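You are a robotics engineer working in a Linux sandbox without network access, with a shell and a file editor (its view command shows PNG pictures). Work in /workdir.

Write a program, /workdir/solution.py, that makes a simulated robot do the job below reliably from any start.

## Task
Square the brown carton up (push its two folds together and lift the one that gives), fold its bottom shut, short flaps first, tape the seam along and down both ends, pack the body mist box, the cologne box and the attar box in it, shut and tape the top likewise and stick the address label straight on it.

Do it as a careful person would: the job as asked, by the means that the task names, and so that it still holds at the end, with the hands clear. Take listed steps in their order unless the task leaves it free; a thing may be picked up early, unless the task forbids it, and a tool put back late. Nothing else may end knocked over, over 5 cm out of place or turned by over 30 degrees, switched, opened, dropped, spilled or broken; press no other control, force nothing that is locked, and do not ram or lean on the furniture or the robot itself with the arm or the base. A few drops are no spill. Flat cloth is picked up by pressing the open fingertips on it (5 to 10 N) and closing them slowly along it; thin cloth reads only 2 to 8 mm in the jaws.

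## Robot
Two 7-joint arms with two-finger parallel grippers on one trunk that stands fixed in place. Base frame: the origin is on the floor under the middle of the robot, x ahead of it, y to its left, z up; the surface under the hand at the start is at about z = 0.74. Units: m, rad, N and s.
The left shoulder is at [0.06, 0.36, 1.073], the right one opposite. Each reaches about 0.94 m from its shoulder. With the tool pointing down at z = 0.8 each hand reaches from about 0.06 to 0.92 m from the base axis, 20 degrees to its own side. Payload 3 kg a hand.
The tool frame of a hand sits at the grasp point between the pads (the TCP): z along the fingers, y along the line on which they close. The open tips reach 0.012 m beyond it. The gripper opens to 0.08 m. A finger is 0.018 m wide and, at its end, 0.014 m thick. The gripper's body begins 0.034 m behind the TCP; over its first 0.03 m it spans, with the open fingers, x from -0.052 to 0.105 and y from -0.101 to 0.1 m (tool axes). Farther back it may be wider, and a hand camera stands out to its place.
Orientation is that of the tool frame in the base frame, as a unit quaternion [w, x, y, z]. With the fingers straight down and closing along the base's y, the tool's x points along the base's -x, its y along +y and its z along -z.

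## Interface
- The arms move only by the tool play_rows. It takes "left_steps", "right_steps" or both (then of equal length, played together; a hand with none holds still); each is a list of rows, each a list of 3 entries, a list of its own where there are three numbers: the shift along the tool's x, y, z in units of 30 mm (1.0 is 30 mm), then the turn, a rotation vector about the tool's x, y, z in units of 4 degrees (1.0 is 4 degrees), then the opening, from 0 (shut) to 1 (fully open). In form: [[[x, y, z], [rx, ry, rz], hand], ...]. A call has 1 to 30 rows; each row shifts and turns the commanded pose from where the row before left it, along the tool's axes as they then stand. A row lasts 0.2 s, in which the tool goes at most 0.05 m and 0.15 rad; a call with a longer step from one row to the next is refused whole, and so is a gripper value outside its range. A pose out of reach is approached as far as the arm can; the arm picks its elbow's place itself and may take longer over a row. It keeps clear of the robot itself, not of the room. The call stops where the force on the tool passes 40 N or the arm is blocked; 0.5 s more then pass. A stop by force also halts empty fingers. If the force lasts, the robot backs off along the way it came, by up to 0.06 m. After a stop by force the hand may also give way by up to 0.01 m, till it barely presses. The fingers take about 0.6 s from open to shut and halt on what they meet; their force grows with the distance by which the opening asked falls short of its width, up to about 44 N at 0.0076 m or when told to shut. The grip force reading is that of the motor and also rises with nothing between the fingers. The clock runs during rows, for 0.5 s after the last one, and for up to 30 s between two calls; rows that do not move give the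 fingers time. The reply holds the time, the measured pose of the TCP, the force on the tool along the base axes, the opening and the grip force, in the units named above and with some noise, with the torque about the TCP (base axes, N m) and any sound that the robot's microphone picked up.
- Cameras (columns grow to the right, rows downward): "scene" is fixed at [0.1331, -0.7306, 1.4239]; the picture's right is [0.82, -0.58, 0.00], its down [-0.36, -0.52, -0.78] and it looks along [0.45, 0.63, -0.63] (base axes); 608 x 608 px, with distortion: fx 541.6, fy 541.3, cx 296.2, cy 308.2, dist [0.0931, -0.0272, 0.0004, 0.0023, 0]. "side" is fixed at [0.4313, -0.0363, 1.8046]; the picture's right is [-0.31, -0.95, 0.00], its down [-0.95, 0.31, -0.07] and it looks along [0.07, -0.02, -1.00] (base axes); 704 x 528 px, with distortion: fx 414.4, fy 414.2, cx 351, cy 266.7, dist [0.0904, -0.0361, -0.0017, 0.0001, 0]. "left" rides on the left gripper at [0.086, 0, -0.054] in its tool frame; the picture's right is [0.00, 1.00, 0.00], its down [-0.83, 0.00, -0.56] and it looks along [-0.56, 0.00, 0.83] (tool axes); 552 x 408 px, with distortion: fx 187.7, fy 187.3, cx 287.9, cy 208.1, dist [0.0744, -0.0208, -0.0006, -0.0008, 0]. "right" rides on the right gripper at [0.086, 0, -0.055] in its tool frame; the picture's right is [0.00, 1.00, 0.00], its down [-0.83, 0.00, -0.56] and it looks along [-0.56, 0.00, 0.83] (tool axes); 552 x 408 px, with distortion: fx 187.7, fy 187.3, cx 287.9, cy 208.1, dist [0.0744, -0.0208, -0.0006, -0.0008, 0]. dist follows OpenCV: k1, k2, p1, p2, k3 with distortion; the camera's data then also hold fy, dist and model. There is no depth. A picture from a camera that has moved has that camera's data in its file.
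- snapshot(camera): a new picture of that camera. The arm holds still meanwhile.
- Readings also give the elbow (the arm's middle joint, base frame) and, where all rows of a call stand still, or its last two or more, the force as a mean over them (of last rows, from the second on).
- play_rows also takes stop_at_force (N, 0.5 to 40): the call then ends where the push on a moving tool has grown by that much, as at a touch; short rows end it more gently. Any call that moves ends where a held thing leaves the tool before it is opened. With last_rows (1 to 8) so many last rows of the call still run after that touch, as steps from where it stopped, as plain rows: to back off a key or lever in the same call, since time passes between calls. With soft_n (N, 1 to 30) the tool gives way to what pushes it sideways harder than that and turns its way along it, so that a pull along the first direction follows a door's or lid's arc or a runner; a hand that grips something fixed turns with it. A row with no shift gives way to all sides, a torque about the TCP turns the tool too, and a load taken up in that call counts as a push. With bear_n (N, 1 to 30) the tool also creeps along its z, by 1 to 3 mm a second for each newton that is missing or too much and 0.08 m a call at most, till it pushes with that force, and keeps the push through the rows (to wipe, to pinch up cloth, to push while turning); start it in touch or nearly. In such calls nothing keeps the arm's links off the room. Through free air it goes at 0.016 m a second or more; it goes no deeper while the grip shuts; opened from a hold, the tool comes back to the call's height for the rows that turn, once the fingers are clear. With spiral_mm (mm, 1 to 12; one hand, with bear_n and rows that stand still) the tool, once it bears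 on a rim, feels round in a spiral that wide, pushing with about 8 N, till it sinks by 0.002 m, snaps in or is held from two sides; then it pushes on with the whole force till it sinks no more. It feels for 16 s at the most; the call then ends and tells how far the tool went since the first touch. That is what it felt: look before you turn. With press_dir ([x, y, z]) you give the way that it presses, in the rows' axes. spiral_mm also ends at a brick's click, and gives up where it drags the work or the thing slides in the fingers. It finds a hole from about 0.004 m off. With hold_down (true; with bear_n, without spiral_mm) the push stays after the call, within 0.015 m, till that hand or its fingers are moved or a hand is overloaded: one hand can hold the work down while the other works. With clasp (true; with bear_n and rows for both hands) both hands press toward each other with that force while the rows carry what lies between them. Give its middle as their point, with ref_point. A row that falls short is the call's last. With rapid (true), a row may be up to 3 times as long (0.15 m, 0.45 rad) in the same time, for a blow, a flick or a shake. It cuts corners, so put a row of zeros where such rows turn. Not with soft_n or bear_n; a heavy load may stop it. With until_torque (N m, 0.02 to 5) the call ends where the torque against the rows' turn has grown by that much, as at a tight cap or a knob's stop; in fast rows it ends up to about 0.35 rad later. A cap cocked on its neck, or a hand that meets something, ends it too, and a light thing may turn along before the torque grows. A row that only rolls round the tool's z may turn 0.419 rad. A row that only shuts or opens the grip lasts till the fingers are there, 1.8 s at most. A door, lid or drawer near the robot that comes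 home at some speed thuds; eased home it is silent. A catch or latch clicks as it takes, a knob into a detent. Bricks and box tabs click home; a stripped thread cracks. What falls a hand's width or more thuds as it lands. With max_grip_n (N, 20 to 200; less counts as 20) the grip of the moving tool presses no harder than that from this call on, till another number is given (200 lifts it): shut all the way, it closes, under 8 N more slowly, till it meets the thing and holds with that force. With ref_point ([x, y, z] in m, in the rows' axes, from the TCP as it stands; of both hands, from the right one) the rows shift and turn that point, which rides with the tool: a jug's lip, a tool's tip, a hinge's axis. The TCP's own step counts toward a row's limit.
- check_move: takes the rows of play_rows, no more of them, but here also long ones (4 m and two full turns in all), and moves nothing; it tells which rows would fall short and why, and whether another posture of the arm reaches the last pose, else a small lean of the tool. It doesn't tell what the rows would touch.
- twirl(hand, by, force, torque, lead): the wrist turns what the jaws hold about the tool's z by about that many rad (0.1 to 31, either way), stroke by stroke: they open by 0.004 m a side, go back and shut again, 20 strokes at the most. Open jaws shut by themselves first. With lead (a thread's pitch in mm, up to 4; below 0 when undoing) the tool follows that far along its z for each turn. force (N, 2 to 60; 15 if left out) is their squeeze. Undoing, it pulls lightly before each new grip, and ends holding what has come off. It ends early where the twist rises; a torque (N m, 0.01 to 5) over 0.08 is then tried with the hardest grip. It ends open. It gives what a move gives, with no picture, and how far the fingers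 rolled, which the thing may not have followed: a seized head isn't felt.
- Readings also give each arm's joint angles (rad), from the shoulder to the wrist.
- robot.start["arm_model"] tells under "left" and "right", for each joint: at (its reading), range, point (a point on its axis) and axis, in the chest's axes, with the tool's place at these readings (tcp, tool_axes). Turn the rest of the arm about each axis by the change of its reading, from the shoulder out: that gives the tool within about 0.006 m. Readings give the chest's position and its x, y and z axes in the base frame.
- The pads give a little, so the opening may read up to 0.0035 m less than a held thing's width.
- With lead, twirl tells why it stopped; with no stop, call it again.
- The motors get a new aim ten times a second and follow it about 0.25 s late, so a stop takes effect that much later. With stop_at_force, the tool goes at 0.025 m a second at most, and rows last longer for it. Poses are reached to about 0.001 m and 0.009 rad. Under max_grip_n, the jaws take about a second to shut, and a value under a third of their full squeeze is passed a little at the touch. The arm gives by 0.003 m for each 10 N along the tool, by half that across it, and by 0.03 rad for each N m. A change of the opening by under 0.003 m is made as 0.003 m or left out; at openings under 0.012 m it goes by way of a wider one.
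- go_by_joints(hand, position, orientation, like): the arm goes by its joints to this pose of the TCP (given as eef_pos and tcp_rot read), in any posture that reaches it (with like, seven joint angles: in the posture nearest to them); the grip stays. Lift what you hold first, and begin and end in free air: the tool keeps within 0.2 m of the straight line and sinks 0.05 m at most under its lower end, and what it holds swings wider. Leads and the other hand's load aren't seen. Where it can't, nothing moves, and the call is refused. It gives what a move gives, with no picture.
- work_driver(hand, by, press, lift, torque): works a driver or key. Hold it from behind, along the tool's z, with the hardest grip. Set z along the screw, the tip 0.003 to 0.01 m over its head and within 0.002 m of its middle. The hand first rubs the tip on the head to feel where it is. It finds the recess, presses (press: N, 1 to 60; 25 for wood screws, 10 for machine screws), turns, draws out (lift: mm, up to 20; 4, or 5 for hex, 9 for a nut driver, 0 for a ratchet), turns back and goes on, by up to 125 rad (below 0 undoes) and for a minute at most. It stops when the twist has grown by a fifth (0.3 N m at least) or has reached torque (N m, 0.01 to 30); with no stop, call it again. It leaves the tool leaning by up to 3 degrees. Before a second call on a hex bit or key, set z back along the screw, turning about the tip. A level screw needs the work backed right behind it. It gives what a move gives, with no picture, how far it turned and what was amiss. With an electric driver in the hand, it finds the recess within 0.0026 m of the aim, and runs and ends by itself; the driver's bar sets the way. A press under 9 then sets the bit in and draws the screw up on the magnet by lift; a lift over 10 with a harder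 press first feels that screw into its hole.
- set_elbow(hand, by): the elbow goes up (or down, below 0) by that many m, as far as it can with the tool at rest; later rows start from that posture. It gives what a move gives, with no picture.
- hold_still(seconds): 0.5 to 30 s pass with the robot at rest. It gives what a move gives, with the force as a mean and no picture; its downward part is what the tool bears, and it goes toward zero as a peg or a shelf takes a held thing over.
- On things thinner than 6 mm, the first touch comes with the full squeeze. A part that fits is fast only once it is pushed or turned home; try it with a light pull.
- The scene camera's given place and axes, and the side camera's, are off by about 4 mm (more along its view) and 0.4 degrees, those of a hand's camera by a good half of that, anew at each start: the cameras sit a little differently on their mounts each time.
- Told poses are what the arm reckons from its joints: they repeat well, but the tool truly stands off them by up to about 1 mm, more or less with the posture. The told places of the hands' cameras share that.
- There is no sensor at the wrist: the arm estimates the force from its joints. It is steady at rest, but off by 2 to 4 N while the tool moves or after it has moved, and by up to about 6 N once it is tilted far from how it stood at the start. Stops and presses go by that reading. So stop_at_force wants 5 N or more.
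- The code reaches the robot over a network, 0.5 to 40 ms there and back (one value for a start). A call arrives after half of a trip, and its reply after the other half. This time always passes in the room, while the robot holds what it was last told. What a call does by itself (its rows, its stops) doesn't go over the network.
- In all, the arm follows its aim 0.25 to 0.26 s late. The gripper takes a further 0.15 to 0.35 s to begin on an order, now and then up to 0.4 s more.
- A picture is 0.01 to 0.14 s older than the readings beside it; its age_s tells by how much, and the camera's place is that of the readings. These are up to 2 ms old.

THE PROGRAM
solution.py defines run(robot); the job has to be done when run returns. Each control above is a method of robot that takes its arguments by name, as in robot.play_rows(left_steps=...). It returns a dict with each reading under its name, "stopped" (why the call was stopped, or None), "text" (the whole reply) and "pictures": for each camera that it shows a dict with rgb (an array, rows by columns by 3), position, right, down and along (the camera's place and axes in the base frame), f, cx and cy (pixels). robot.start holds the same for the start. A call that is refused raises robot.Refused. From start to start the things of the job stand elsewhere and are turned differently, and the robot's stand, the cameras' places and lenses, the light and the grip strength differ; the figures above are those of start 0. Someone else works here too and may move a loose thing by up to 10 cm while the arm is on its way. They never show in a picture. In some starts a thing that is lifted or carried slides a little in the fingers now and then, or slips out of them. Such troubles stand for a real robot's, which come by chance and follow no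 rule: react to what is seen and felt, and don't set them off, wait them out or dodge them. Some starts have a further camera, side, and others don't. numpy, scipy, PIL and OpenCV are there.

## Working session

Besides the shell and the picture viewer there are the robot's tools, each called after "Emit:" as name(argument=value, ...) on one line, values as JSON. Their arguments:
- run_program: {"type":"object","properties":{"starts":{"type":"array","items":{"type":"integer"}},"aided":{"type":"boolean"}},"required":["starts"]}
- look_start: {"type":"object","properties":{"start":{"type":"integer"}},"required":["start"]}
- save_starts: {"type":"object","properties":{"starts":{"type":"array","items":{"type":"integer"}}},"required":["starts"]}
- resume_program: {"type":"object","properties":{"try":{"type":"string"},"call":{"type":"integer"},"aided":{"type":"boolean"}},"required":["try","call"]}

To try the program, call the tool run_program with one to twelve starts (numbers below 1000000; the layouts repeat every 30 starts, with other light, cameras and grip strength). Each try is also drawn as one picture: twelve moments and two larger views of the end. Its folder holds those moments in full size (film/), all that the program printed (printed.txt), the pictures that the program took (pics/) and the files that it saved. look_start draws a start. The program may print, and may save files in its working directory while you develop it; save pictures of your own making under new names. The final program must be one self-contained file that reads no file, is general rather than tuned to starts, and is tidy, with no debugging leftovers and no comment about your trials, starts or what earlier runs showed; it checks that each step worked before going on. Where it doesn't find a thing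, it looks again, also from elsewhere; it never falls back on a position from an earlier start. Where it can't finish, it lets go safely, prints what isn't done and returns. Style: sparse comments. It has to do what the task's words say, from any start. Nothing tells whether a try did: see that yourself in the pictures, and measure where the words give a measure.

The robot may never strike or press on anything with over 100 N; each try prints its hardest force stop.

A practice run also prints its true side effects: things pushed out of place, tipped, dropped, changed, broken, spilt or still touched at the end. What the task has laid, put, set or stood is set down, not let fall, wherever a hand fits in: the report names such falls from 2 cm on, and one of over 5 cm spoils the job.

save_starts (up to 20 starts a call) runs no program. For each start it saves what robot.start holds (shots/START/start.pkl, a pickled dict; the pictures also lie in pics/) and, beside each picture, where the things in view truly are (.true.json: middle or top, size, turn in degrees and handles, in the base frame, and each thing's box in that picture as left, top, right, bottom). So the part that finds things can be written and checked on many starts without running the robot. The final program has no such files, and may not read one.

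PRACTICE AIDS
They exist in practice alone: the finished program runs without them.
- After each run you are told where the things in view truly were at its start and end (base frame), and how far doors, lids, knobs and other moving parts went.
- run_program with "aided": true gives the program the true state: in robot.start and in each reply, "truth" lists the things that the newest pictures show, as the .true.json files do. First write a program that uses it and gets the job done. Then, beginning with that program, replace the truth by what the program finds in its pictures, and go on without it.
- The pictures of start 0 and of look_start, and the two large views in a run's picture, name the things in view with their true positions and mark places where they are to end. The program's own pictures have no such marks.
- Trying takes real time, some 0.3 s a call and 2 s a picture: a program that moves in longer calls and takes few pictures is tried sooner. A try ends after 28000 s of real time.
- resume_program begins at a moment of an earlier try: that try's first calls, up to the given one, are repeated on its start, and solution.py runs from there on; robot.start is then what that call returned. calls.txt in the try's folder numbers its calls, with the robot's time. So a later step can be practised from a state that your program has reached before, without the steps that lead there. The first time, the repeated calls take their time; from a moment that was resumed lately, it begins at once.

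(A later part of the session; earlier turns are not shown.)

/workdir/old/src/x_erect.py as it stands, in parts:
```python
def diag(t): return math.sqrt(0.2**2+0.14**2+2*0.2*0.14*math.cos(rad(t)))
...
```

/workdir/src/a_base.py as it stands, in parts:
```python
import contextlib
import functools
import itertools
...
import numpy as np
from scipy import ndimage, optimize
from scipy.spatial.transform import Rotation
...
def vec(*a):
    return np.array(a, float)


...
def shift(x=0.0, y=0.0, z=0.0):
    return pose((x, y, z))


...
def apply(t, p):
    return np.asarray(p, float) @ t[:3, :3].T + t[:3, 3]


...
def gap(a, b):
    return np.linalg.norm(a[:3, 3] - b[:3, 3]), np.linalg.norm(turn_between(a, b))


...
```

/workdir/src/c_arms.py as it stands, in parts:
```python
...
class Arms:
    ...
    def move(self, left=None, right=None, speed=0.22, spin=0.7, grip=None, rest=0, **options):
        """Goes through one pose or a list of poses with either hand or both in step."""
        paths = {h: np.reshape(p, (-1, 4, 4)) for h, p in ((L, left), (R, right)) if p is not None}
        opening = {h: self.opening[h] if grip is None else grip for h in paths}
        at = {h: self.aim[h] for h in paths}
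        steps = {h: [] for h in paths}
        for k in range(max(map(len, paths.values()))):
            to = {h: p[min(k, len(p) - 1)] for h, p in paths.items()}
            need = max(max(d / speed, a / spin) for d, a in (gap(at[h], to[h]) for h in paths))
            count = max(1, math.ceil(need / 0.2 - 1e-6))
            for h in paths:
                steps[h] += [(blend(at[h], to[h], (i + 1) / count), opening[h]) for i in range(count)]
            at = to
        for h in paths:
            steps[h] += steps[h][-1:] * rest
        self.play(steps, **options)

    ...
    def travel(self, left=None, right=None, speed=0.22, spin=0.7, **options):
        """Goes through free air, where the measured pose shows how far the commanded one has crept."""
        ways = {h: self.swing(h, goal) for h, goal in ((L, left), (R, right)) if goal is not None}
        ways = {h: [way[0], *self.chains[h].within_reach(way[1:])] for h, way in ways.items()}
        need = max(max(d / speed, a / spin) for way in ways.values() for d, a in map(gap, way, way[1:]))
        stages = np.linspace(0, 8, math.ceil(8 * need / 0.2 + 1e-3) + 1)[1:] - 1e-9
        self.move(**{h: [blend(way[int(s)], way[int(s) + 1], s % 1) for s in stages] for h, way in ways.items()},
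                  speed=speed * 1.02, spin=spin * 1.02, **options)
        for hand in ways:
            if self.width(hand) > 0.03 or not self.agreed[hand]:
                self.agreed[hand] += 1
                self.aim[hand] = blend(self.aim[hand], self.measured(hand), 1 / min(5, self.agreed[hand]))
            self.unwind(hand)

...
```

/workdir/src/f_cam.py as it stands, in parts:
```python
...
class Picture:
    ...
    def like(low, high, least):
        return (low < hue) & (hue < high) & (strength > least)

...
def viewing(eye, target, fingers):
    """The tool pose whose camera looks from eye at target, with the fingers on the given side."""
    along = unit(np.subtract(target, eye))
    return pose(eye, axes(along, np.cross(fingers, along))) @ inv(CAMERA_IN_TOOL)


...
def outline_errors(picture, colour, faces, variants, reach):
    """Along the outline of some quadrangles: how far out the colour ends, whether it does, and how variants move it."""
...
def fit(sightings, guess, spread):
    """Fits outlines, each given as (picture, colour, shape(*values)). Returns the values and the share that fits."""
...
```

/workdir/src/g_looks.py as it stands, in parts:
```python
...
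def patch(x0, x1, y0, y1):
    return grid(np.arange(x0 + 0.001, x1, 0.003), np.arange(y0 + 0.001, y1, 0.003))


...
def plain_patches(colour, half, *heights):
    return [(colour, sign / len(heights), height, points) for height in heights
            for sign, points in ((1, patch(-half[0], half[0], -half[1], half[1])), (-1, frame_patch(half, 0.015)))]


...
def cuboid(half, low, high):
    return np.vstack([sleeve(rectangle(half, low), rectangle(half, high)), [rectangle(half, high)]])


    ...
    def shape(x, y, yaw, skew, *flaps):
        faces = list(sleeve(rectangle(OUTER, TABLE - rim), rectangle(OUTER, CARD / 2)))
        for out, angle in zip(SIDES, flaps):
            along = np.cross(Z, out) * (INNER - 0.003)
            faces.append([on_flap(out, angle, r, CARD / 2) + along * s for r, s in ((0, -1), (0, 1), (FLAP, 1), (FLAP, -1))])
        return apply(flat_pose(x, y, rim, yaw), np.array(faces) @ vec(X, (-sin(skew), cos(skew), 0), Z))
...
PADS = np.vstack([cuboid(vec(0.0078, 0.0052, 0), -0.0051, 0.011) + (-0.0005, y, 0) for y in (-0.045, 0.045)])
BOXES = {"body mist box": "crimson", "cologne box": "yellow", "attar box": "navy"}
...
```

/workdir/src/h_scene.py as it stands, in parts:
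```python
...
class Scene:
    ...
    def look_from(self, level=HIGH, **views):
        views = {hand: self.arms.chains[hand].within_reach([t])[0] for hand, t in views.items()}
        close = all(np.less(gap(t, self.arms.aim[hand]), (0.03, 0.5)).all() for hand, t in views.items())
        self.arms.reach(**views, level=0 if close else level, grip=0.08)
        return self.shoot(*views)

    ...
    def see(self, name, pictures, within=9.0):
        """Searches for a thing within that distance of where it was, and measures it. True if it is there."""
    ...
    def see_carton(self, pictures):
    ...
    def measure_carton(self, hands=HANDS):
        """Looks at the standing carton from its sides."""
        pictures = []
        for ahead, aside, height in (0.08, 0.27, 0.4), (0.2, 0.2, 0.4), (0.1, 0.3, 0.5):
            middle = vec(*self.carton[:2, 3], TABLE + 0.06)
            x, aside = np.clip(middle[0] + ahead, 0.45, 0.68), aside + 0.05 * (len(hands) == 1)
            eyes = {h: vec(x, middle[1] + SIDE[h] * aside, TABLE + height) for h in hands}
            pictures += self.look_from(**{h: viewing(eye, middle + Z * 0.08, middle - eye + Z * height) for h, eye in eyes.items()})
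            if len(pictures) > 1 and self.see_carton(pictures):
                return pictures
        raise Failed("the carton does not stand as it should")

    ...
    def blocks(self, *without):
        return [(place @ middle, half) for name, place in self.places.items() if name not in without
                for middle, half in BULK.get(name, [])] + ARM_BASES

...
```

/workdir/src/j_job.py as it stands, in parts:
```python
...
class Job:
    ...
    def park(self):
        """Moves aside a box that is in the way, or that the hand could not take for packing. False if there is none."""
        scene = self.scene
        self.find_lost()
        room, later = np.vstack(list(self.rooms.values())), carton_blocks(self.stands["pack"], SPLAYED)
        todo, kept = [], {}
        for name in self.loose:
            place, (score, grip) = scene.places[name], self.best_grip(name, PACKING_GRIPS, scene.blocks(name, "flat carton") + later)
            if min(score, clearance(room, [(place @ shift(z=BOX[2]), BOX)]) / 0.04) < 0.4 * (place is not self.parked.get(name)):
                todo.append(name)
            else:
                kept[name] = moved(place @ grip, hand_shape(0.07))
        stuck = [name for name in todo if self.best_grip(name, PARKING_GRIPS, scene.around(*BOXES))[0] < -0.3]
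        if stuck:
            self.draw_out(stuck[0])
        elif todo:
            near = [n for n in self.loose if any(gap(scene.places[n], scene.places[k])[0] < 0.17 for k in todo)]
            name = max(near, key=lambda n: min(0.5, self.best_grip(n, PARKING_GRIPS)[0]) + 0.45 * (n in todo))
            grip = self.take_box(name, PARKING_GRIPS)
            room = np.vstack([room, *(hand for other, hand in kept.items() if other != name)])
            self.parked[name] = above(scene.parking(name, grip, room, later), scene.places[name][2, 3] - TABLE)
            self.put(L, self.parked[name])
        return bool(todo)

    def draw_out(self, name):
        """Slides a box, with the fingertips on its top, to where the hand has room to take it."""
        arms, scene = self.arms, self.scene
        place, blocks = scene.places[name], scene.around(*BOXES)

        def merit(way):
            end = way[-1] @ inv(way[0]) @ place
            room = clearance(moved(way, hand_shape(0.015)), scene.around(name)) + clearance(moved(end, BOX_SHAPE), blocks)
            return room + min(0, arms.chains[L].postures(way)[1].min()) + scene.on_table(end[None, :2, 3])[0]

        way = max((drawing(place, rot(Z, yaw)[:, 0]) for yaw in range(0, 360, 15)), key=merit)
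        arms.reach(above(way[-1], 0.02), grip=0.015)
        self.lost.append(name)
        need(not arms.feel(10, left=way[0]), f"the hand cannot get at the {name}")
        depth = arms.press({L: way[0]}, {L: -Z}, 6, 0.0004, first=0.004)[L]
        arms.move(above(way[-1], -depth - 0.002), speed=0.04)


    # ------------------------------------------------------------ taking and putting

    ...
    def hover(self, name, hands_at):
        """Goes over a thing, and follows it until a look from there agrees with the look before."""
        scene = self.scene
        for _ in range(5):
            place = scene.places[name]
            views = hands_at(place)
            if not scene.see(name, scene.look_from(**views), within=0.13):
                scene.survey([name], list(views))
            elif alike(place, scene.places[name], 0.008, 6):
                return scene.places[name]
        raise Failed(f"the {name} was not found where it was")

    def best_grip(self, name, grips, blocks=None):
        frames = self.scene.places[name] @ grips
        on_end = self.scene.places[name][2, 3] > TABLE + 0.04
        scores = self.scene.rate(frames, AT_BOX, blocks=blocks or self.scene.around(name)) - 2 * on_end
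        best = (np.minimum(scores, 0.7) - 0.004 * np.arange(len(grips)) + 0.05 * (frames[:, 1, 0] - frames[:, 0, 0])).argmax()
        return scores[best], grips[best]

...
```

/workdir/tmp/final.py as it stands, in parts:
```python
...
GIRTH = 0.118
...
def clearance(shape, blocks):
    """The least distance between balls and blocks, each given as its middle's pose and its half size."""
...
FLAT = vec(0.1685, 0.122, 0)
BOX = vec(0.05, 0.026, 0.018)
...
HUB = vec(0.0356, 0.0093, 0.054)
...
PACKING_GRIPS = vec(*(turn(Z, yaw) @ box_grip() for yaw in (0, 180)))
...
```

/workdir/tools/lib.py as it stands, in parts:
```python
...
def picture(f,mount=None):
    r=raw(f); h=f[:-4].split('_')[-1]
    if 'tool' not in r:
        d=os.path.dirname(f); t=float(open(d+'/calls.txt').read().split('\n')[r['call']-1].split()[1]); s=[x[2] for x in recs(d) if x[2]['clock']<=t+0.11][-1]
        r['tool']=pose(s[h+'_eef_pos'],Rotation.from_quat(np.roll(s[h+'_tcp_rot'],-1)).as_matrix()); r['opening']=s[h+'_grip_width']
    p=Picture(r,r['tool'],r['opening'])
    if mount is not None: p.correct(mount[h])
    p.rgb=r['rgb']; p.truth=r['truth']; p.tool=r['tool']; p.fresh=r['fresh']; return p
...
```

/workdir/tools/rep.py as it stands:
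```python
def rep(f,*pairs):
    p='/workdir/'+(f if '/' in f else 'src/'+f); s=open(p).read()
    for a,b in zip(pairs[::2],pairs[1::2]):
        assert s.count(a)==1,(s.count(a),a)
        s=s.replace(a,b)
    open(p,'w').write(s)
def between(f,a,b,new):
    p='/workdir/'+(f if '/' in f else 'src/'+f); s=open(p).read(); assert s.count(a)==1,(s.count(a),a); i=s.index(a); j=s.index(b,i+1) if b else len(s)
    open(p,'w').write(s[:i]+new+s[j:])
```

```bash
cd /workdir && sed -n 40,130p src/a_base.py; cat src/b_kin.py src/f_cam.py src/g_looks.py
```

```text
def wrap(a, period=360.0):
    return (a + period / 2) % period - period / 2


def rot(axis, degrees):
    return Rotation.from_rotvec(unit(axis) * rad(degrees)).as_matrix()


def pose(p=(0, 0, 0), r=None):
    t = np.eye(4)
    t[:3, 3] = p
    if r is not None:
        t[:3, :3] = r
    return t


def shift(x=0.0, y=0.0, z=0.0):
    return pose((x, y, z))


def above(t, height):
    return shift(z=height) @ t


def at_height(t, z):
    return above(t, z - t[2, 3])


def turn(axis, degrees, about=(0, 0, 0)):
    r = rot(axis, degrees)
    return pose(np.asarray(about, float) - r @ np.asarray(about, float), r)


def flat_pose(x, y, z, yaw):
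    return pose((x, y, z), rot(Z, yaw))


def inv(t):
    return pose(-t[:3, :3].T @ t[:3, 3], t[:3, :3].T)


def apply(t, p):
    return np.asarray(p, float) @ t[:3, :3].T + t[:3, 3]


def yaw_of(t):
    return deg(math.atan2(t[1, 0], t[0, 0]))


def axes(z, x):
    z = unit(z)
    x = unit(np.asarray(x, float) - np.dot(x, z) * z)
    return np.column_stack([x, np.cross(z, x), z])


def turn_between(a, b):
    return Rotation.from_matrix(a[:3, :3].T @ b[:3, :3]).as_rotvec()


def blend(a, b, f):
    r = a[:3, :3] @ Rotation.from_rotvec(turn_between(a, b) * f).as_matrix()
    return pose(a[:3, 3] + (b[:3, 3] - a[:3, 3]) * f, r)


def gap(a, b):
    return np.linalg.norm(a[:3, 3] - b[:3, 3]), np.linalg.norm(turn_between(a, b))


def alike(a, b, distance, degrees):
    return gap(a, b)[0] < distance and abs(wrap(yaw_of(a) - yaw_of(b), 180)) < degrees


def down(yaw):
    """Fingers down; at yaw 0 the camera is on the robot's side of them."""
    return rot(Z, yaw) @ axes(-Z, -X)


def leaning(about_x, about_y, yaw):
    return Rotation.from_rotvec(np.radians([about_x, about_y, 0])).as_matrix() @ down(yaw)


def lean_and_yaw(t, near):
    axis = np.cross(-Z, t[:3, 2])
    size = np.linalg.norm(axis)
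    lean = axis[:2] / max(size, 1e-9) * deg(math.atan2(size, -t[2, 2]))
    upright = (leaning(*lean, 0) @ down(0).T).T @ t[:3, :3]
    return np.append(lean, near + wrap(yaw_of(upright) + 180 - near))


# ---------------------------------------------------------------- reach and clearance

EASY = vec(0.2, 0.0, 0.2, 2.2, 0.0, 1.2, -0.8)
EASE = vec(0.5, 0.5, 0.5, 0.25, 0.15, 0.25, 0)
GIRTH = 0.118


class Chain:
    """One arm's joints, from the model that the robot tells. Works on many poses at once."""

    def __init__(self, model, chest):
        self.at = np.array(model["at"])
        self.low, self.high = np.array(model["range"]).T
        self.points = np.array(model["point"]) + chest
        self.axes = np.array([unit(a) for a in model["axis"]])
        self.tool = pose(np.add(model["tcp"], chest), Rotation.from_matrix(np.array(model["tool_axes"]).T).as_matrix())

    def forward(self, joints):
        """The tool's places and axes, and each joint's point and axis."""
        r, p = np.tile(np.eye(3), (len(joints), 1, 1)), np.zeros((len(joints), 3))
        points, directions = [], []
        for point, axis, angles in zip(self.points, self.axes, (joints - self.at).T):
            points.append(r @ point + p)
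            directions.append(r @ axis)
            r = r @ Rotation.from_rotvec(np.outer(angles, axis)).as_matrix()
            p = points[-1] - r @ point
        return r @ self.tool[:3, 3] + p, r @ self.tool[:3, :3], np.stack(points, 1), np.stack(directions, 1)

    def postures(self, goals, near=None):
        """Joint angles for the poses, comfortable or near to given ones, and their margins (below 0: out of reach)."""
        goals = np.reshape(goals, (-1, 4, 4))
        q = np.tile(EASY, (len(goals), 1)) if near is None else np.array(near)
        for k in range(24):
            p, r, points, directions = self.forward(q)
            error = np.hstack([goals[:, :3, 3] - p, np.cross(r[:, :, 2], goals[:, :3, 2])])
            columns = np.concatenate([np.cross(directions, p[:, None] - points), directions], 2)
            free = (EASY - q) * EASE * (k < 18 and near is None)
            wanted = error - np.einsum("nji,nj->ni", columns, free)
            weights = np.linalg.solve(columns.transpose(0, 2, 1) @ columns + 1e-3 * np.eye(6), wanted[..., None])
            step = (columns @ weights)[..., 0] + free
            q += step / np.maximum(1, np.abs(step).max(1, keepdims=True) / 0.4)
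            q[:, :6] = np.clip(q, self.low, self.high)[:, :6]
        p, r, _, directions = self.forward(q)
        sine = (np.cross(r[:, :, 0], goals[:, :3, 0]) * directions[:, 6]).sum(1)
        twist = np.arctan2(sine, (r[:, :, 0] * goals[:, :3, 0]).sum(1))
        q[:, 6] = EASY[6] + wrap(q[:, 6] + twist - EASY[6], 2 * math.pi)
        bent = np.minimum(q[:, 3] - 0.8, q[:, 5] + 0.15)
        margin = np.minimum((np.minimum(q - self.low, self.high - q) * (1, 1, 1, 1.3, 1, 1, 1)).min(1), bent)
        return q, margin - 10 * np.linalg.norm(error, axis=1)

    def within_reach(self, poses):
        """The poses, moved toward or away from the shoulder where the elbow could not stretch or bend enough for them."""
        poses = np.array(poses)
        for _ in range(12):
            elbows = self.postures(poses)[0][:, 3]
            steps = 0.01 * (elbows > self.high[3] - 0.01) - 0.015 * (elbows < 0.8)
            if not steps.any():
                break
            for t, step in zip(poses, steps):
                t[:2, 3] += step * unit((apply(t, -0.21 * Z) - self.points[1])[:2])
        return poses

    def links(self, joints):
        """Points inside the hand (the first four), the wrist, the forearm and the elbow, which are all about GIRTH thick."""
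        p, r, points, directions = self.forward(joints)
        wrist, along = points[:, 5], directions[:, 4]
        forearm = along * ((points[:, 3] - wrist) * along).sum(1, keepdims=True)
        hand = [p + r @ (0, y, z) for y, z in ((-0.04, -0.1), (0.04, -0.1), (0, -0.17), (0, -0.235))]
        arm = [wrist + forearm * part + directions[:, 5] * aside
               for part, aside in ((0, 0), (0, 0.07), (0.2, 0.06), (0.4, 0.035), (0.6, 0), (0.8, 0))]
        return np.stack(hand + arm + [points[:, 3] + directions[:, 3] * aside for aside in (-0.055, 0, 0.055)], 1)


def grid(*ticks):
    return np.array(list(itertools.product(*ticks)), float)


def balls(points, radius):
    return np.column_stack([points, np.full(len(points), radius)])


def moved(frames, shape):
    return np.vstack([np.column_stack([apply(t, shape[:, :3]), shape[:, 3]]) for t in np.reshape(frames, (-1, 4, 4))])


def hand_shape(opening):
    finger = opening / 2 + 0.007
    return np.vstack([
        balls(grid([0], [-finger, finger], [0.004, -0.012, -0.028]), 0.01),
        balls(grid([-0.011, 0.011], np.linspace(-0.091, 0.091, 11), [-0.044]), 0.01),
        balls(grid([0], np.linspace(-0.075, 0.075, 5), [-0.075]), 0.028),
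        balls([(-0.034, 0, -0.064), (0.097, 0, -0.067)], 0.024),
        balls(grid([0], [0], [-0.14, -0.21]), 0.065)])


def clearance(shape, blocks):
    """The least distance between balls and blocks, each given as its middle's pose and its half size."""
    least = 1.0
    for frame, half in blocks:
        q = np.abs(apply(inv(frame), shape[:, :3])) - half
        least = min(least, (np.linalg.norm(np.maximum(q, 0), axis=1) + np.minimum(q.max(1), 0) - shape[:, 3]).min())
    return least


# ---------------------------------------------------------------- pictures

CAMERA_IN_TOOL = pose((0.086, 0, -0.054), axes((-0.562, 0, 0.827), Y))
TABLE_TINT = vec(-0.19, -0.18)
CELL = 0.005
XS, YS = np.arange(0.1, 1.15, CELL), np.arange(-0.95, 0.65, CELL)


class Picture:
    """A hand camera's picture, sorted into the colours of the things."""

    def __init__(self, data, tool, opening):
        self.tool, self.opening = tool, opening
        self.at = np.array(data["position"], float)
        self.axes = np.column_stack([data["right"], data["down"], data["along"]]).astype(float)
        self.focal, self.centre = vec(data["f"], data.get("fy", data["f"])), vec(data["cx"], data["cy"])
        self.dist = np.asarray(data.get("dist", np.zeros(5)), float)
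        fingers = grid([0.008], np.outer((-1, 1), opening / 2 + vec(0.005, 0.008)).flat, np.linspace(-0.02, 0.006, 9))
        masks = colours(data["rgb"], self.project(apply(tool, fingers)))
        self.masks = {name: cv2.GaussianBlur(np.float32(mask), (0, 0), 0.8) for name, mask in masks.items()}
        self.planes = np.moveaxis(np.float32(data["rgb"]), 2, 0)
        self.clear = np.ones(data["rgb"].shape[:2], np.float32)

    def correct(self, mount_error):
        """Puts the camera where it truly is and blanks out the gripper."""
        self.at += self.tool[:3, :3] @ mount_error
        finger = np.vstack([grid([-0.011, 0.011], [-0.002, 0.018], [0.014]), grid([-0.016, 0.016], [0, 0.035], [-0.036])])
        body = grid([-0.02, 0.02], np.linspace(-0.1, 0.1, 9), [-0.031, -0.06])
        finger += Y * self.opening / 2
        return self.blank(apply(self.tool, part) for part in (finger, finger * (1, -1, 1), body))

    def blank(self, parts):
        for points in parts:
            cv2.fillConvexPoly(self.clear, cv2.convexHull(np.int32(self.project(points)).reshape(-1, 2)), 0)
        return self

    def project(self, points):
        q = (np.asarray(points, float) - self.at) @ self.axes
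        x, y = np.moveaxis(q[..., :2] / np.maximum(q[..., 2:], 0.01), -1, 0)
        r2 = np.minimum(x * x + y * y, ((self.centre / self.focal) ** 2).sum())
        k1, k2, p1, p2, k3 = self.dist
        gain = 1 + r2 * (k1 + r2 * (k2 + r2 * k3)) + 2 * np.clip(p1 * y + p2 * x, -0.1, 0.1)
        return np.stack([x * gain + p2 * r2, y * gain + p1 * r2], -1) * self.focal + self.centre

    def shows(self, colour, points):
        """For each point, how much it has the colour and whether it is in view."""
        pixels = self.project(points)
        clear = pick(self.clear, pixels)
        return pick(self.masks[colour], pixels) * clear, clear

    def warmth(self, points):
        red, _, blue = (pick(cv2.GaussianBlur(plane, (0, 0), 1.5), self.project(points)) for plane in self.planes)
        return np.log((red + 2) / (blue + 2))


def pick(image, pixels):
    return ndimage.map_coordinates(image, [pixels[..., 1], pixels[..., 0]], order=1)


def colours(rgb, fingers):
    """The cast is taken from the pixels of the grey fingers, then more exactly from the table."""
    logs = np.log(cv2.GaussianBlur(np.float32(rgb), (0, 0), 0.8) + 2)
    tint = logs[..., :2] - logs[..., 1:]
    tint -= [np.median(pick(tint[..., k], fingers)) - 0.01 for k in (0, 1)]
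    light = logs[..., 1] - math.log(120)
    for radius in 0.12, 0.07, 0.05:
        table = np.linalg.norm(tint - TABLE_TINT, axis=2) < radius
        if table.mean() > 0.02:
            tint -= np.median(tint[table], 0) - TABLE_TINT
            light -= np.median(light[table])
    hue, strength = np.degrees(np.arctan2(tint[..., 1], tint[..., 0])), np.linalg.norm(tint, axis=2)
    from_table = np.linalg.norm(tint - TABLE_TINT, axis=2)

    def like(low, high, least):
        return (low < hue) & (hue < high) & (strength > least)

    def filled(mask):
        return cv2.morphologyEx(np.uint8(mask), cv2.MORPH_CLOSE, np.ones((5, 5)))

    def glossy(mask, sheen=False):
        core = ndimage.binary_opening(mask | sheen, iterations=2)
        return ndimage.binary_dilation(core, iterations=10, mask=filled(mask | glints | shade))

    printed = cv2.morphologyEx(light, cv2.MORPH_TOPHAT, np.ones((7, 7))) > 0.12
    glints = (from_table > 0.1) & (printed | (strength < 0.25) & (light > 0))
    shade = (from_table > 0.16) & (strength < 0.25) & (light < -0.6)
    grey = strength < 0.15
    return {"table": from_table < 0.085, "card": like(42, 73, 0.24), "tape": like(48, 73, 0.6), "red": like(-8, 25, 0.5),
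            "crimson": glossy(like(-35, 22, 0.25)), "yellow": glossy(like(74, 110, 0.2)),
            "navy": glossy(like(-150, -85, 0.18) & (from_table > 0.11), like(-118, -60, 0.06) & glints),
            "white": filled(grey & (light > 0)), "dark": grey & (light < -0.05), "black": grey & (light < -0.3)}


def viewing(eye, target, fingers):
    """The tool pose whose camera looks from eye at target, with the fingers on the given side."""
    along = unit(np.subtract(target, eye))
    return pose(eye, axes(along, np.cross(fingers, along))) @ inv(CAMERA_IN_TOOL)


def share(pictures, colour, points):
    """For each point, the share of the pictures that show the colour there."""
    has, clear = np.sum([p.shows(colour, points) for p in pictures], 0)
    return has / np.maximum(clear, 1)


def plan_view(pictures, colour, height, xs=XS, ys=YS):
    return share(pictures, colour, np.stack(np.broadcast_arrays(xs[:, None], ys, TABLE + height), -1))


def spot(pictures, patches, yaws, allowed):
    """Searches the allowed cells for patches of (colour, weight, height, points). Returns x, y, yaw and the score."""
    if not allowed.any():
        return np.zeros(3), 0.0
    cells = math.ceil(max(np.linalg.norm(p[3], axis=1).max() for p in patches) / CELL)
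    window = tuple(slice(max(0, k.min() - cells), k.max() + cells + 1) for k in np.nonzero(allowed))
    xs, ys = XS[window[0]], YS[window[1]]
    views = {key: plan_view(pictures, *key, xs, ys) for key in {(colour, height) for colour, _, height, _ in patches}}
    bins = (np.arange(-cells, cells + 2) - 0.5) * CELL
    best = -9, 0, 0, 0
    for yaw in yaws:
        score = np.where(allowed[window], 0, -9.0)
        for colour, weight, height, points in patches:
            kernel = np.histogram2d(*(rot(Z, yaw)[:2, :2] @ points.T), bins)[0] * weight / len(points)
            score += cv2.filter2D(views[colour, height], -1, kernel, borderType=cv2.BORDER_CONSTANT)
        i, j = np.unravel_index(score.argmax(), score.shape)
        best = max(best, (score[i, j], xs[i], ys[j], yaw))
    return vec(*best[1:]), best[0]


def rims(faces):
    along = np.linspace(0.04, 0.96, 14)[:, None]
    return faces[:, :, None] * (1 - along) + np.roll(faces, -1, 1)[:, :, None] * along


def outline_errors(picture, colour, faces, variants, reach):
    """Along the outline of some quadrangles: how far out the colour ends, whether it does, and how variants move it."""
    pixels = picture.project(rims(faces))
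    tangents = np.gradient(pixels, axis=2)
    normals = tangents[..., ::-1] * (1, -1) / (np.linalg.norm(tangents, axis=-1, keepdims=True) + 1e-9)
    normals *= np.sign(((pixels - pixels.mean((1, 2), keepdims=True)) * normals).sum((2, 3), keepdims=True))
    outside = picture.clear.copy()
    for face, corners in zip(pixels, picture.project(faces)):
        cv2.fillPoly(outside, [np.int32(np.concatenate([corners[:, None], face], 1).reshape(-1, 2).round())], 0)
    use = (pick(outside, pixels + 2 * normals) > 0.7) & (pick(outside, pixels + 4 * normals) > 0.9)
    use &= (pick(picture.clear, pixels - 4 * normals) > 0.9) & (np.linalg.norm(tangents, axis=-1) > 0.4)
    steps = np.arange(-reach - 3, reach + 3.1, 0.5)
    across = pixels[use][:, None] + normals[use][:, None] * steps[:, None]
    fall = -ndimage.gaussian_filter1d(pick(picture.masks[colour], across), 2.5, order=1, mode="nearest")
    rows, at = np.arange(len(fall)), (fall * (1 - 0.5 * np.abs(steps) / reach))[:, 5:-5].argmax(1) + 5
    change = ndimage.gaussian_filter1d([pick(plane, across) for plane in picture.planes], 1.5, order=1, mode="nearest")
    contrast, errors = np.maximum(0, (change * change[:, rows, at, None]).sum(0)) ** 2 + 1e-9, steps[at]
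    for _ in range(2):
        weights = contrast * np.exp(-0.5 * ((steps - errors[:, None]) / 1.8) ** 2)
        errors = weights @ steps / weights.sum(1)
    found = (fall[rows, at] > 0.06) & (pick(picture.clear, pixels[use] + normals[use] * (errors[:, None] + 2)) > 0.9)
    moves = [((picture.project(rims(v)) - pixels) * normals).sum(-1)[use] for v in variants]
    return np.column_stack([errors, found, *moves])


def fit(sightings, guess, spread):
    """Fits outlines, each given as (picture, colour, shape(*values)). Returns the values and the share that fits."""
    guess, spread = np.asarray(guess, float), np.asarray(spread, float)
    change, quality = np.zeros(len(guess) + 1), 0.0
    for reach in 18, 10, 5, 3:
        values = guess + change[:-1] * spread
        rows = [outline_errors(picture, colour, shape(*values), [shape(*(values + d)) for d in np.diag(spread / 20)], reach)
                for picture, colour, shape in sightings]
        if sum(map(len, rows)) < 30:
            return guess, 0.0
        rows = np.vstack(rows)
        slopes = np.column_stack([rows[:, 2:] * 20, np.full(len(rows), 0.5)])
        wanted, left = rows[:, 0] + slopes @ change, rows[:, 0]
        for width in reach * np.geomspace(0.8, 0.3, 5):
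            weighted = slopes.T * rows[:, 1] / (1 + (left / width) ** 2) ** 2
            change = np.linalg.solve(weighted @ slopes + 2 * np.eye(len(change)), weighted @ wanted)
            left = wanted - slopes @ change
        quality = np.mean(rows[:, 1] * (np.abs(left) < 1.6))
    return guess + change[:-1] * spread, quality


def best_fit(sightings, guesses, spread):
    return max((fit(sightings, guess, spread) for guess in guesses), key=lambda result: result[1])


def mount_errors(picture):
    """How far the camera is off its told place on the tool, if the pads of the open fingers show it well."""
    error, quality = fit([(picture, "black", lambda *e: apply(picture.tool, PADS - e))], (0, 0, 0), (0.003, 0.003, 0.003))
    return [error] if quality > 0.5 else []


# ---------------------------------------------------------------- how the things look

def patch(x0, x1, y0, y1):
    return grid(np.arange(x0 + 0.001, x1, 0.003), np.arange(y0 + 0.001, y1, 0.003))


def frame_patch(half, width):
    points = patch(-half[0] - width, half[0] + width, -half[1] - width, half[1] + width)
    return points[(np.abs(points) > half[:2]).any(1)]


def ring_patch(centre, inner, outer):
    points = patch(-outer, outer, -outer, outer)
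    radius = np.linalg.norm(points, axis=1)
    return points[(inner <= radius) & (radius < outer)] + centre[:2]


def plain_patches(colour, half, *heights):
    return [(colour, sign / len(heights), height, points) for height in heights
            for sign, points in ((1, patch(-half[0], half[0], -half[1], half[1])), (-1, frame_patch(half, 0.015)))]


def sleeve(foot, top):
    return np.stack([foot, np.roll(foot, -1, 0), np.roll(top, -1, 0), top], 1)


def cuboid(half, low, high):
    return np.vstack([sleeve(rectangle(half, low), rectangle(half, high)), [rectangle(half, high)]])


def disc(centre, radius):
    rim = vec(*((cos(a), sin(a), 0) for a in range(0, 360, 18))) * radius + centre
    return np.stack([rim[:9], rim[1:10], rim[18:9:-1], rim[:10:-1]], 1)


def lying(faces, z):
    return lambda x, y, yaw: apply(flat_pose(x, y, z, yaw), faces)


def standing(rim):
    """The walls and the four upper flaps of the carton, whose end walls may be skewed."""
    def shape(x, y, yaw, skew, *flaps):
        faces = list(sleeve(rectangle(OUTER, TABLE - rim), rectangle(OUTER, CARD / 2)))
        for out, angle in zip(SIDES, flaps):
            along = np.cross(Z, out) * (INNER - 0.003)
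            faces.append([on_flap(out, angle, r, CARD / 2) + along * s for r, s in ((0, -1), (0, 1), (FLAP, 1), (FLAP, -1))])
        return apply(flat_pose(x, y, rim, yaw), np.array(faces) @ vec(X, (-sin(skew), cos(skew), 0), Z))
    return shape


PADS = np.vstack([cuboid(vec(0.0078, 0.0052, 0), -0.0051, 0.011) + (-0.0005, y, 0) for y in (-0.045, 0.045)])
BOXES = {"body mist box": "crimson", "cologne box": "yellow", "attar box": "navy"}
# For each thing: the patches and yaws to search for, and the colour and faces of its outline.
LOOKS = {
    "flat carton": (plain_patches("card", FLAT, 0.006), range(-180, 0, 5), "card",
                    cuboid(FLAT, 0, 0.009) + X * 0.002),
    GUN: ([("red", 0.4, 0.035, patch(-0.153, -0.025, -0.028, -0.007)), ("red", 0.3, HUB[2], ring_patch(HUB, 0, 0.036)),
                  ("card", 0.3, HUB[2], ring_patch(HUB, 0.039, 0.055))], range(-180, 180, 6), "red",
                 np.vstack([cuboid(vec(0.0646, 0.0106, 0), -0.013, 0.013) + HANDLE, disc(HUB, 0.0367)])),
    "label": ([("white", 0.5, FEEDER, patch(-0.038, 0.038, -0.04, 0.04)),
               ("dark", 0.5, FEEDER, np.vstack([patch(-0.06, 0.06, 0.043, 0.1), patch(-0.06, -0.042, -0.01, 0.043),
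                                               patch(0.042, 0.06, -0.01, 0.043)]))],
              range(-270, 90, 6), "white", rectangle(LABEL, FEEDER)[None]),
    "leaflet": ([("white", 0.4, 0.008, patch(-0.21, 0.21, -0.093, -0.086)), ("table", 0.3, 0, patch(-0.21, 0.21, -0.11, -0.1)),
                 ("white", 0.3, 0.06, patch(-0.21, 0.21, -0.06, -0.045))], range(-130, -50, 3), "white",
                vec(((-0.21, -0.0965, 0), (0.21, -0.0965, 0), (0.21, 0.0965, 0.265), (-0.21, 0.0965, 0.265)))),
    **{name: (plain_patches(colour, BOX, 0, 0.036), range(-90, 90, 9), colour, None)
       for name, colour in BOXES.items()}}
# The room that each thing takes: blocks, given by their middle and half size.
BULK = {"flat carton": [(shift(z=0.005), FLAT + 0.005)],
        GUN: [(shift(-0.088, -0.0175, 0.022), (0.066, 0.012, 0.022)), (shift(0.036, 0.003, 0.029), (0.052, 0.06, 0.029)),
                     (shift(0.115, -0.03, 0.029), (0.04, 0.033, 0.029))],
        "feeder": [(shift(0, 0.043, FEEDER / 2), (0.06, 0.059, FEEDER / 2)), (shift(z=FEEDER), LABEL + 0.002)],
        "leaflet": [(shift(0, 0.016, 0.121) @ turn(X, -36), (0.21, 0.02, 0.17))],
        **{name: [(shift(z=BOX[2]), BOX)] for name in BOXES}}
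ARM_BASES = [(shift(0.06, y, z), half) for y in (-0.36, 0.36)
             for z, half in ((0.9, (0.07, 0.07, 0.25)), (1.073, (0.07, 0.135, 0.075)))]
```

```bash
cd /workdir && cp -r src bak/src_072 && grep -n '"tape"' src/*.py | cut -c1-80; grep -n "= *\(self.\)\?scene.measure_carton" src/*.py; for f in src/[a-w]_*.py; do awk -v f=${f:4:1} 'length>120{print f":"NR":"length}' $f; done | tr '\n' ' '; cat e.sh
```

```text
src/f_cam.py:90:    return {"table": from_table < 0.085, "card": like(42, 73, 0.
b:54:122 b:66:125 c:123:126 c:139:121 e:64:123 e:93:123 e:98:123 e:102:121 e:107:125 e:137:134 e:140:125 e:179:132 f:29:122 f:90:121 f:168:124 f:189:122 g:48:125 g:66:127 g:73:121 h:71:121 h:94:133 h:108:132 h:114:121 h:131:127 h:139:121 h:144:123 h:160:124 h:182:134 h:192:130 h:194:131 h:205:121 h:207:131 h:210:130 h:212:123 h:232:128 h:246:124 h:255:127 i:33:124 i:38:135 j:17:121 j:28:123 j:68:122 j:223:133 j:224:129 j:247:122 j:278:128 j:279:127 j:310:126 j:388:126 j:395:123 j:400:121 j:436:135 j:504:124 j:596:124 j:646:126 j:650:121 j:655:133 #!/bin/bash
cd /workdir; (cat tools/rep.py; cat) | python3
```

```bash
cd /workdir && cat > tools/wrap.py <<'E'
# wraps lines over 120 columns at the shallowest good break inside brackets
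import tokenize,io,glob,ast,sys
def wrap(src):
    while True:
        lines=src.split('\n'); toks=list(tokenize.generate_tokens(io.StringIO(src).readline)); stack=[]; cands={}
        for a,b in zip(toks,toks[1:]):
            if a.type==tokenize.OP and a.string in '([{': stack.append(a.end[1])
            if a.type==tokenize.OP and a.string in ')]}': stack.pop()
            n=a.end[0]
            if stack and len(lines[n-1])>120 and b.start[0]==n and b.string.strip() and (a.string==',' or b.string in('for','if')):
                rest=stack[-1]+len(lines[n-1])-b.start[1]
                inside_for=' for ' in lines[n-1][stack[-1]:a.end[1]] and ' in ' not in lines[n-1][:a.end[1]].split(' for ')[-1]
                if a.end[1]<=120 and rest<=120 and not inside_for: cands.setdefault(n,[]).append((len(stack)*100-50*(b.string=='for')+abs(a.end[1]-rest)*0.3,a.end[1],b.start[1],stack[-1]))
        if not cands: return src
        n=min(cands); _,e,s,ind=min(cands[n]); l=lines[n-1]; lines[n-1:n]=[l[:e],' '*ind+l[s:]]; src='\n'.join(lines)
for f in sorted(glob.glob('/workdir/src/[a-w]_*.py')):
    s=open(f).read(); w=wrap(s); assert ast.dump(ast.parse(s))==ast.dump(ast.parse(w)); open(f,'w').write(w)
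    for l in w.split('\n'):
        if len(l)>120: print(f[13],l)
E
./e.sh <<'E'
rep('a_base.py','import contextlib\n','"""Squares up, tapes, packs and labels a carton with two arms, by what the two hand cameras see."""\nimport contextlib\n','ndimage, optimize','ndimage')
rep('f_cam.py',' "tape": like(48, 73, 0.6),','',
 '''    error, quality = fit([(picture, "black", lambda *e: apply(picture.tool, PADS - e))], (0, 0, 0), (0.003, 0.003, 0.003))''',
 '''    error, quality = fit([(picture, "black", lambda *e: apply(picture.tool, PADS - e))], (0, 0, 0), [0.003] * 3)''',
 '''        rows = [outline_errors(picture, colour, shape(*values), [shape(*(values + d)) for d in np.diag(spread / 20)], reach)
''','''        varied = values + np.diag(spread / 20)
        rows = [outline_errors(picture, colour, shape(*values), [shape(*v) for v in varied], reach)
''')
rep('g_looks.py','''    "flat carton": (plain_patches("card", FLAT, 0.006), range(-180, 0, 5), "card",
                    cuboid(FLAT, 0, 0.009) + X * 0.002),''','''    "flat carton": (plain_patches("card", FLAT, 0.006), range(-180, 0, 5), "card", cuboid(FLAT, 0, 0.009) + X * 0.002),''',
'''                  ("card", 0.3, HUB[2]''','''           ("card", 0.3, HUB[2]''','''                 np.vstack([cuboid(vec(0.0646''','''          np.vstack([cuboid(vec(0.0646''',
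'''                     (shift(0.115, -0.03''','''              (shift(0.115, -0.03''',
'''colour, None)
       for name, colour in BOXES.items()}}''','''colour, None) for name, colour in BOXES.items()}}''',
'''    "leaflet": ([("white", 0.4, 0.008, patch(-0.21, 0.21, -0.093, -0.086)), ("table"''','''    "leaflet": ([("white", 0.4, 0.008, patch(-0.21, 0.21, -0.093, -0.086)),
                 ("table"''')
rep('c_arms.py','''            need = max(max(d / speed, a / spin) for d, a in (gap(at[h], to[h]) for h in paths))
            count = max(1, math.ceil(need / 0.2 - 1e-6))''','''            seconds = max(max(d / speed, a / spin) for d, a in (gap(at[h], to[h]) for h in paths))
            count = max(1, math.ceil(seconds / 0.2 - 1e-6))''',
'''        need = max(max(d / speed, a / spin) for way in''','''        seconds = max(max(d / speed, a / spin) for way in''','8 * need / 0.2','8 * seconds / 0.2')
rep('h_scene.py','''            if len(pictures) > 1 and self.see_carton(pictures):
                return pictures''','''            if len(pictures) > 1 and self.see_carton(pictures):
                return''',
'''            pictures += self.look_from(**{h: viewing(eye, middle + Z * 0.08, middle - eye + Z * height) for h, eye in eyes.items()})
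''','''            views = {h: viewing(eye, middle + Z * 0.08, middle - eye + Z * height) for h, eye in eyes.items()}
            pictures += self.look_from(**views)
''')
rep('j_job.py','speed=0.04)\n\n\n    # ---','speed=0.04)\n\n    # ---',
'''            place, (score, grip) = scene.places[name], self.best_grip(name, PACKING_GRIPS, scene.blocks(name, "flat carton") + later)
            if min(score, clearance(room, [(place @ shift(z=BOX[2]), BOX)]) / 0.04) < 0.4 * (place is not self.parked.get(name)):
''','''            place = scene.places[name]
            score, grip = self.best_grip(name, PACKING_GRIPS, scene.blocks(name, "flat carton") + later)
            score = min(score, clearance(room, [(place @ shift(z=BOX[2]), BOX)]) / 0.04)
            if score < (0 if place is self.parked.get(name) else 0.4):
''')
E
python3 tools/wrap.py
```

```text
b         """The poses, moved toward or away from the shoulder where the elbow could not stretch or bend enough for them."""
b         """Points inside the hand (the first four), the wrist, the forearm and the elbow, which are all about GIRTH thick."""
h         """Looks from both ends whether the seam and the end walls' middles are more orange than the card beside them."""
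h         """Looks down on the carton. How the label lies in the frame where it is expected, or None if it is not there."""
h         """How well the keys, given in each of the frames, are reached clear of the things and the other arm. 1 is ample."""
j     The push twists the gun in the fingers. Weak fingers are pried apart by that, and then bear more, like a soft spring.
j         """How the roller's offset along and across the gun, and the carton's along the seam, move the one on the other."""
j         """Pinches the label's corner from the side, or aslant where the arm is too short for that. Returns how it is held."""
```

```bash
cd /workdir && ./e.sh <<'E'
rep('b_kin.py',' stretch or bend enough for them."""',' stretch or bend enough."""','the forearm and the elbow, which are all about GIRTH thick.','the forearm and the elbow, all about GIRTH thick.')
rep('h_scene.py',"whether the seam and the end walls' middles are more orange than the card beside them.","whether the tape's line is everywhere more orange than the card beside it.",
'How the label lies in the frame where it is expected, or None if it is not there.','How the label lies in the given frame, or None if it is not there.',
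'How well the keys, given in each of the frames, are reached clear of the things and the other arm. 1 is ample.','For each frame, how well the keys are reached clear of the things and the other arm. 1 is ample.')
rep('j_job.py','Weak fingers are pried apart by that, and then bear more, like a soft spring.','That pries weak fingers apart, which then bear more, like a soft spring.',
"How the roller's offset along and across the gun, and the carton's along the seam, move the one on the other.","How the offsets (the roller's along and across the gun, the carton's along the seam) move the contact.",
"Pinches the label's corner from the side, or aslant where the arm is too short for that. Returns how it is held.","Pinches the label's corner from the side, or aslant if it is too far off. Returns how it is held.")
E
cat src/[a-w]_*.py > tmp/final.py; awk 'length>120' tmp/final.py | wc -l; diff <(cat bak/src_072/[a-w]_*.py) tmp/final.py | grep '^>' | cut -c3- | grep -A1 -E "(,|[a-z\)\]])$" | grep -vE '^--|"""' | awk '{l=length($0); match($0,/^ */); if (RLENGTH>=40 || l<45) print prev "\n" $0; prev=$0}' | head -70
```

```text
0
            self.move(**{h: self.chains[h].within_reach([blend(self.aim[h], t, 0.5), t]) for h, t in low.items()},
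                      speed=0.18)
        ends = [apply(flat, grid(end * vec(0.1, 0.125, 0.15), np.linspace(-0.108, 0.108, 5), [0.01]))
                for end in (-1, 1)]
                     yaw + np.arange(-40, 41, 8), near_to(self.carton, 0.15))
        inside = apply(self.carton,
                       grid(np.linspace(-0.09, 0.09, 19), np.linspace(-0.06, 0.06, 13), [TABLE - UPRIGHT + 0.04]))
        (x, y,
        return frames[np.argmax(np.interp(scores, (-1, 0.5, 0.9), (-6, 0, 0.2)) + frames[:, 1, 3] + 0.3 * frames[:, 0,
                                                                                                                 3])]
        (x, y, yaw), quality = best_fit([(p, colour, lying(faces_of(name, z), z)) for p in pictures],
                                        guesses, (0.01, 0.01, 10))
                          0, [0.0007 ** 2, give ** 2])
            place = scene.places[name]
            room = clearance(moved(way, hand_shape(0.015)), scene.around(name)) + clearance(moved(end, BOX_SHAPE),
                                                                                            blocks)
            goals.sort(key=lambda goal: clearance(moved([goal, goal @ shift(0.17 * (place[2, 2] < 0))], GUN_SHAPE),
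                                                  blocks) < 0)
                              for lean in (0, 22) for camera in (-X, X)),
        best = (np.minimum(scores,
                           0.7) - 0.004 * np.arange(len(grips)) + 0.05 * (frames[:, 1, 0] - frames[:, 0, 0])).argmax()
                       for x, y,
            self.rooms["flat"] = np.vstack([room_for(goal, SQUEEZING),
                                            moved(start if goal is start else way, FLAT_SHAPE)])
                                            moved(start if goal is start else way, FLAT_SHAPE)])
                 for a in angles]
                           {L: start[:3, 0], R: -start[:3, 0]}, 10, 0.0004, first=0.006)
        yaw = max(slants,
```

```bash
cd /workdir && diff <(cat bak/src_072/[a-w]_*.py) tmp/final.py | grep '^>' | cut -c3- | grep -v '"""' | sed -n 6,200p | sed -E 's/^ {24,}/      ~ /'
```

```text
            self.move(**{h: self.chains[h].within_reach([blend(self.aim[h], t, 0.5), t]) for h, t in low.items()},
                      speed=0.18)
        self.reach(**{h: pose((0.48, SIDE[h] * (0.33 + max(SIDE[h] * y for y in [0] + other)), 1.1),
      ~ down(-45 * SIDE[h]))
    return vec(corners_at(vec(-0.166 - gap_width, 0, 0.0035), -X, 8),
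               corners_at(vec(0.165 + gap_width, 0, 0.0068), X, 16))
    return tips_at(on_flap(out, angle, FLAP, CARD), out,
                   np.interp(angle, (-30, 0, 56, 90), (50, 45, 42, 27)) + 5 * out[1])
    return vec(*(tips_at(on_flap(out, angle, 0.058, -0.009 * abs(cos(angle + tilt))), out, tilt)
                 for out in (-axis, axis)))
    return vec(*(corners_at(on_flap(out, angle, FLAP, CARD) - Z * 0.014, out, tilt)
                 for out, tilt in ((-Y, 0), (Y, 22))))
    return vec(*(corners_at(out * (0.1106 + gap_width) + Z * math.copysign(0.009, 90 - tilt), out, tilt)
                 for out in (-X, X)))
        return [above(turn(along, roll, vec(*end[:2], TABLE)) @ grip, z)
                for roll, z in ((0, 0), (0, 0.03), (42, 0.055), (42, 0.045))]
        way = [goal @ pose((0.225 - 0.36 * sin(angle), HANDLE[1], 0.295 * cos(angle) + z),
      ~ rot(Y, -tilt) @ axes(-Z, -camera))
ALONG_SEAM = [(along, 0, -90, slope)
              for along, slope in ((-0.025, -92), (0.01, -103), (0.045, -115), (0.075, -127), (0.099, -138))]
        finger = np.vstack([grid([-0.011, 0.011], [-0.002, 0.018], [0.014]),
      ~ grid([-0.016, 0.016], [0, 0.035], [-0.036])])
    return {"table": from_table < 0.085, "card": like(42, 73, 0.24), "red": like(-8, 25, 0.5),
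        varied = values + np.diag(spread / 20)
        rows = [outline_errors(picture, colour, shape(*values), [shape(*v) for v in varied], reach)
    error, quality = fit([(picture, "black", lambda *e: apply(picture.tool, PADS - e))], (0, 0, 0), [0.003] * 3)
            faces.append([on_flap(out, angle, r, CARD / 2) + along * s
      ~ for r, s in ((0, -1), (0, 1), (FLAP, 1), (FLAP, -1))])
    "flat carton": (plain_patches("card", FLAT, 0.006), range(-180, 0, 5), "card", cuboid(FLAT, 0, 0.009) + X * 0.002),
           ("card", 0.3, HUB[2], ring_patch(HUB, 0.039, 0.055))], range(-180, 180, 6), "red",
          np.vstack([cuboid(vec(0.0646, 0.0106, 0), -0.013, 0.013) + HANDLE, disc(HUB, 0.0367)])),
    "leaflet": ([("white", 0.4, 0.008, patch(-0.21, 0.21, -0.093, -0.086)),
                 ("table", 0.3, 0, patch(-0.21, 0.21, -0.11, -0.1)),
    **{name: (plain_patches(colour, BOX, 0, 0.036), range(-90, 90, 9), colour, None) for name, colour in BOXES.items()}}
        GUN: [(shift(-0.088, -0.0175, 0.022), (0.066, 0.012, 0.022)),
              (shift(0.036, 0.003, 0.029), (0.052, 0.06, 0.029)),
              (shift(0.115, -0.03, 0.029), (0.04, 0.033, 0.029))],
        ends = [apply(flat, grid(end * vec(0.1, 0.125, 0.15), np.linspace(-0.108, 0.108, 5), [0.01]))
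                for end in (-1, 1)]
        found = spot(pictures, plain_patches("card", OUTER, 0, rim - TABLE),
                     yaw + np.arange(-40, 41, 8), near_to(self.carton, 0.15))
            views = {h: viewing(eye, middle + Z * 0.08, middle - eye + Z * height) for h, eye in eyes.items()}
            pictures += self.look_from(**views)
                return
        inside = apply(self.carton,
                       grid(np.linspace(-0.09, 0.09, 19), np.linspace(-0.06, 0.06, 13), [TABLE - UPRIGHT + 0.04]))
        (x, y,
         yaw), quality = fit([(picture, "white", lambda x, y, yaw: apply(frame @ flat_pose(x, y, 0, yaw), outline))],
        ways = [[shift(-bow * sin(180 * f)) @ blend(start, goal, f) for f in np.linspace(0, 1, 13)]
                for bow in (0, 0.025, 0.05, 0.08)]
        options = coarse = grid((0.008, 0.025, 0.045, 0.07, 0.1, 0.13),
      ~ np.arange(-0.29, min(0.26, self.left - 0.13), 0.03), yaws)
            frames = vec(*(flat_pose(edge + 0.1 * abs(cos(yaw)) + 0.07 * abs(sin(yaw)) + x, y, rim, yaw)
      ~ for x, y, yaw in options))
        frames = vec(*(flat_pose(x, y, TABLE, yaw) for x, y in spots[self.on_table(spots)]
                       for yaw in range(0, 360, 45)))
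        scores = vec(*(min(clearance(room, [(t @ shift(z=BOX[2]), BOX)]), clearance(moved(t, BOX_SHAPE), blocks))
                       for t in frames))
        again = np.max([self.rate(frames @ g, AT_BOX, blocks=self.blocks(name, "flat carton") + later)
      ~ for g in PACKING_GRIPS], 0)
        return frames[np.argmax(np.interp(scores, (-1, 0.5, 0.9), (-6, 0, 0.2)) + frames[:, 1, 3] + 0.3 * frames[:, 0,
      ~ 3])]
        (x, y, yaw), quality = best_fit([(p, colour, lying(faces_of(name, z), z)) for p in pictures],
      ~ guesses, (0.01, 0.01, 10))
    body = np.vstack([disc(HUB - Z * z, 0.053) for z in (0, 0.046)] + [disc(ROLLER + Z * z, 0.01)
      ~ for z in (-0.022, 0.022)])
        patches = [("red", weight / 3, height - x * sin(pitch),
                    (patch(-0.021, 0.021, -0.01, 0.01) + (x, y)) * (cos(pitch), 1))
    for left, point in ((ON_SEAM, (*UP_FIRST_END[0][:3], -65, -0.02)),
      ~ (ON_SEAM, UP_FIRST_END[0]), (ON_SEAM, ONTO_SEAM[-1]),
                    pushing(0.024, -0.02, 20), raising(-65), raising(15)) + [{L: (t, hand_shape(0.06))}
      ~ for t in BOX_PLACES] + CARRYING
    The push twists the gun in the fingers. That pries weak fingers apart, which then bear more, like a soft spring.
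        push = np.average([self.idle - arms.force(R), (self.lag(point) - self.slack) / give],
      ~ 0, [0.0007 ** 2, give ** 2])
            place = scene.places[name]
            score, grip = self.best_grip(name, PACKING_GRIPS, scene.blocks(name, "flat carton") + later)
            score = min(score, clearance(room, [(place @ shift(z=BOX[2]), BOX)]) / 0.04)
            if score < (0 if place is self.parked.get(name) else 0.4):
            room = clearance(moved(way, hand_shape(0.015)), scene.around(name)) + clearance(moved(end, BOX_SHAPE),
      ~ blocks)
            goals.sort(key=lambda goal: clearance(moved([goal, goal @ shift(0.17 * (place[2, 2] < 0))], GUN_SHAPE),
      ~ blocks) < 0)
            grip, *way = max((fetching(place, goal, camera, lean) for goal in goals
      ~ for lean in (0, 22) for camera in (-X, X)),
        best = (np.minimum(scores,
      ~ 0.7) - 0.004 * np.arange(len(grips)) + 0.05 * (frames[:, 1, 0] - frames[:, 0, 0])).argmax()
                       for x, y,
                       yaw in grid((0.1, 0.125, 0.15, 0.18, 0.22), np.arange(-0.25, 0.11, 0.04), (-100, -90, -80))))
            self.rooms["flat"] = np.vstack([room_for(goal, SQUEEZING),
      ~ moved(start if goal is start else way, FLAT_SHAPE)])
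            options = [shift(y=y) @ turn(Z, yaw)
                       for yaw, y in grid((0, 20, -20, 35, -35), (0, 0.02, -0.02, 0.04, -0.04))
        tilts = [(np.interp(a, (25, 55, 100), (8 - slope, 20, 90)), np.interp(a, (25, 55, 100), (20 + slope, 30, 90)))
                 for a in angles]
        arms.play({L: [(above(on_seam, z), np.interp(z, (0.005, 0.045), (0.045, 0.08)))
                       for z in np.linspace(0.05, 0, 13)]})
        depth = arms.press(hands(start @ clasping(0.006, 76)),
      ~ {L: start[:3, 0], R: -start[:3, 0]}, 10, 0.0004, first=0.006)
        yaw = max(slants,
                  key=lambda yaw: min(0.05, *arms.chains[R].postures(slants[yaw] @ shift(0.05) @ LABEL_GRIP)[1]))
        arms.move(right=[place @ shift(x, -0.002, z) @ LABEL_GRIP
      ~ for x, z in ((0, 0.012), (0.003, 0.03), (0.008, 0.1))], speed=0.03)
```

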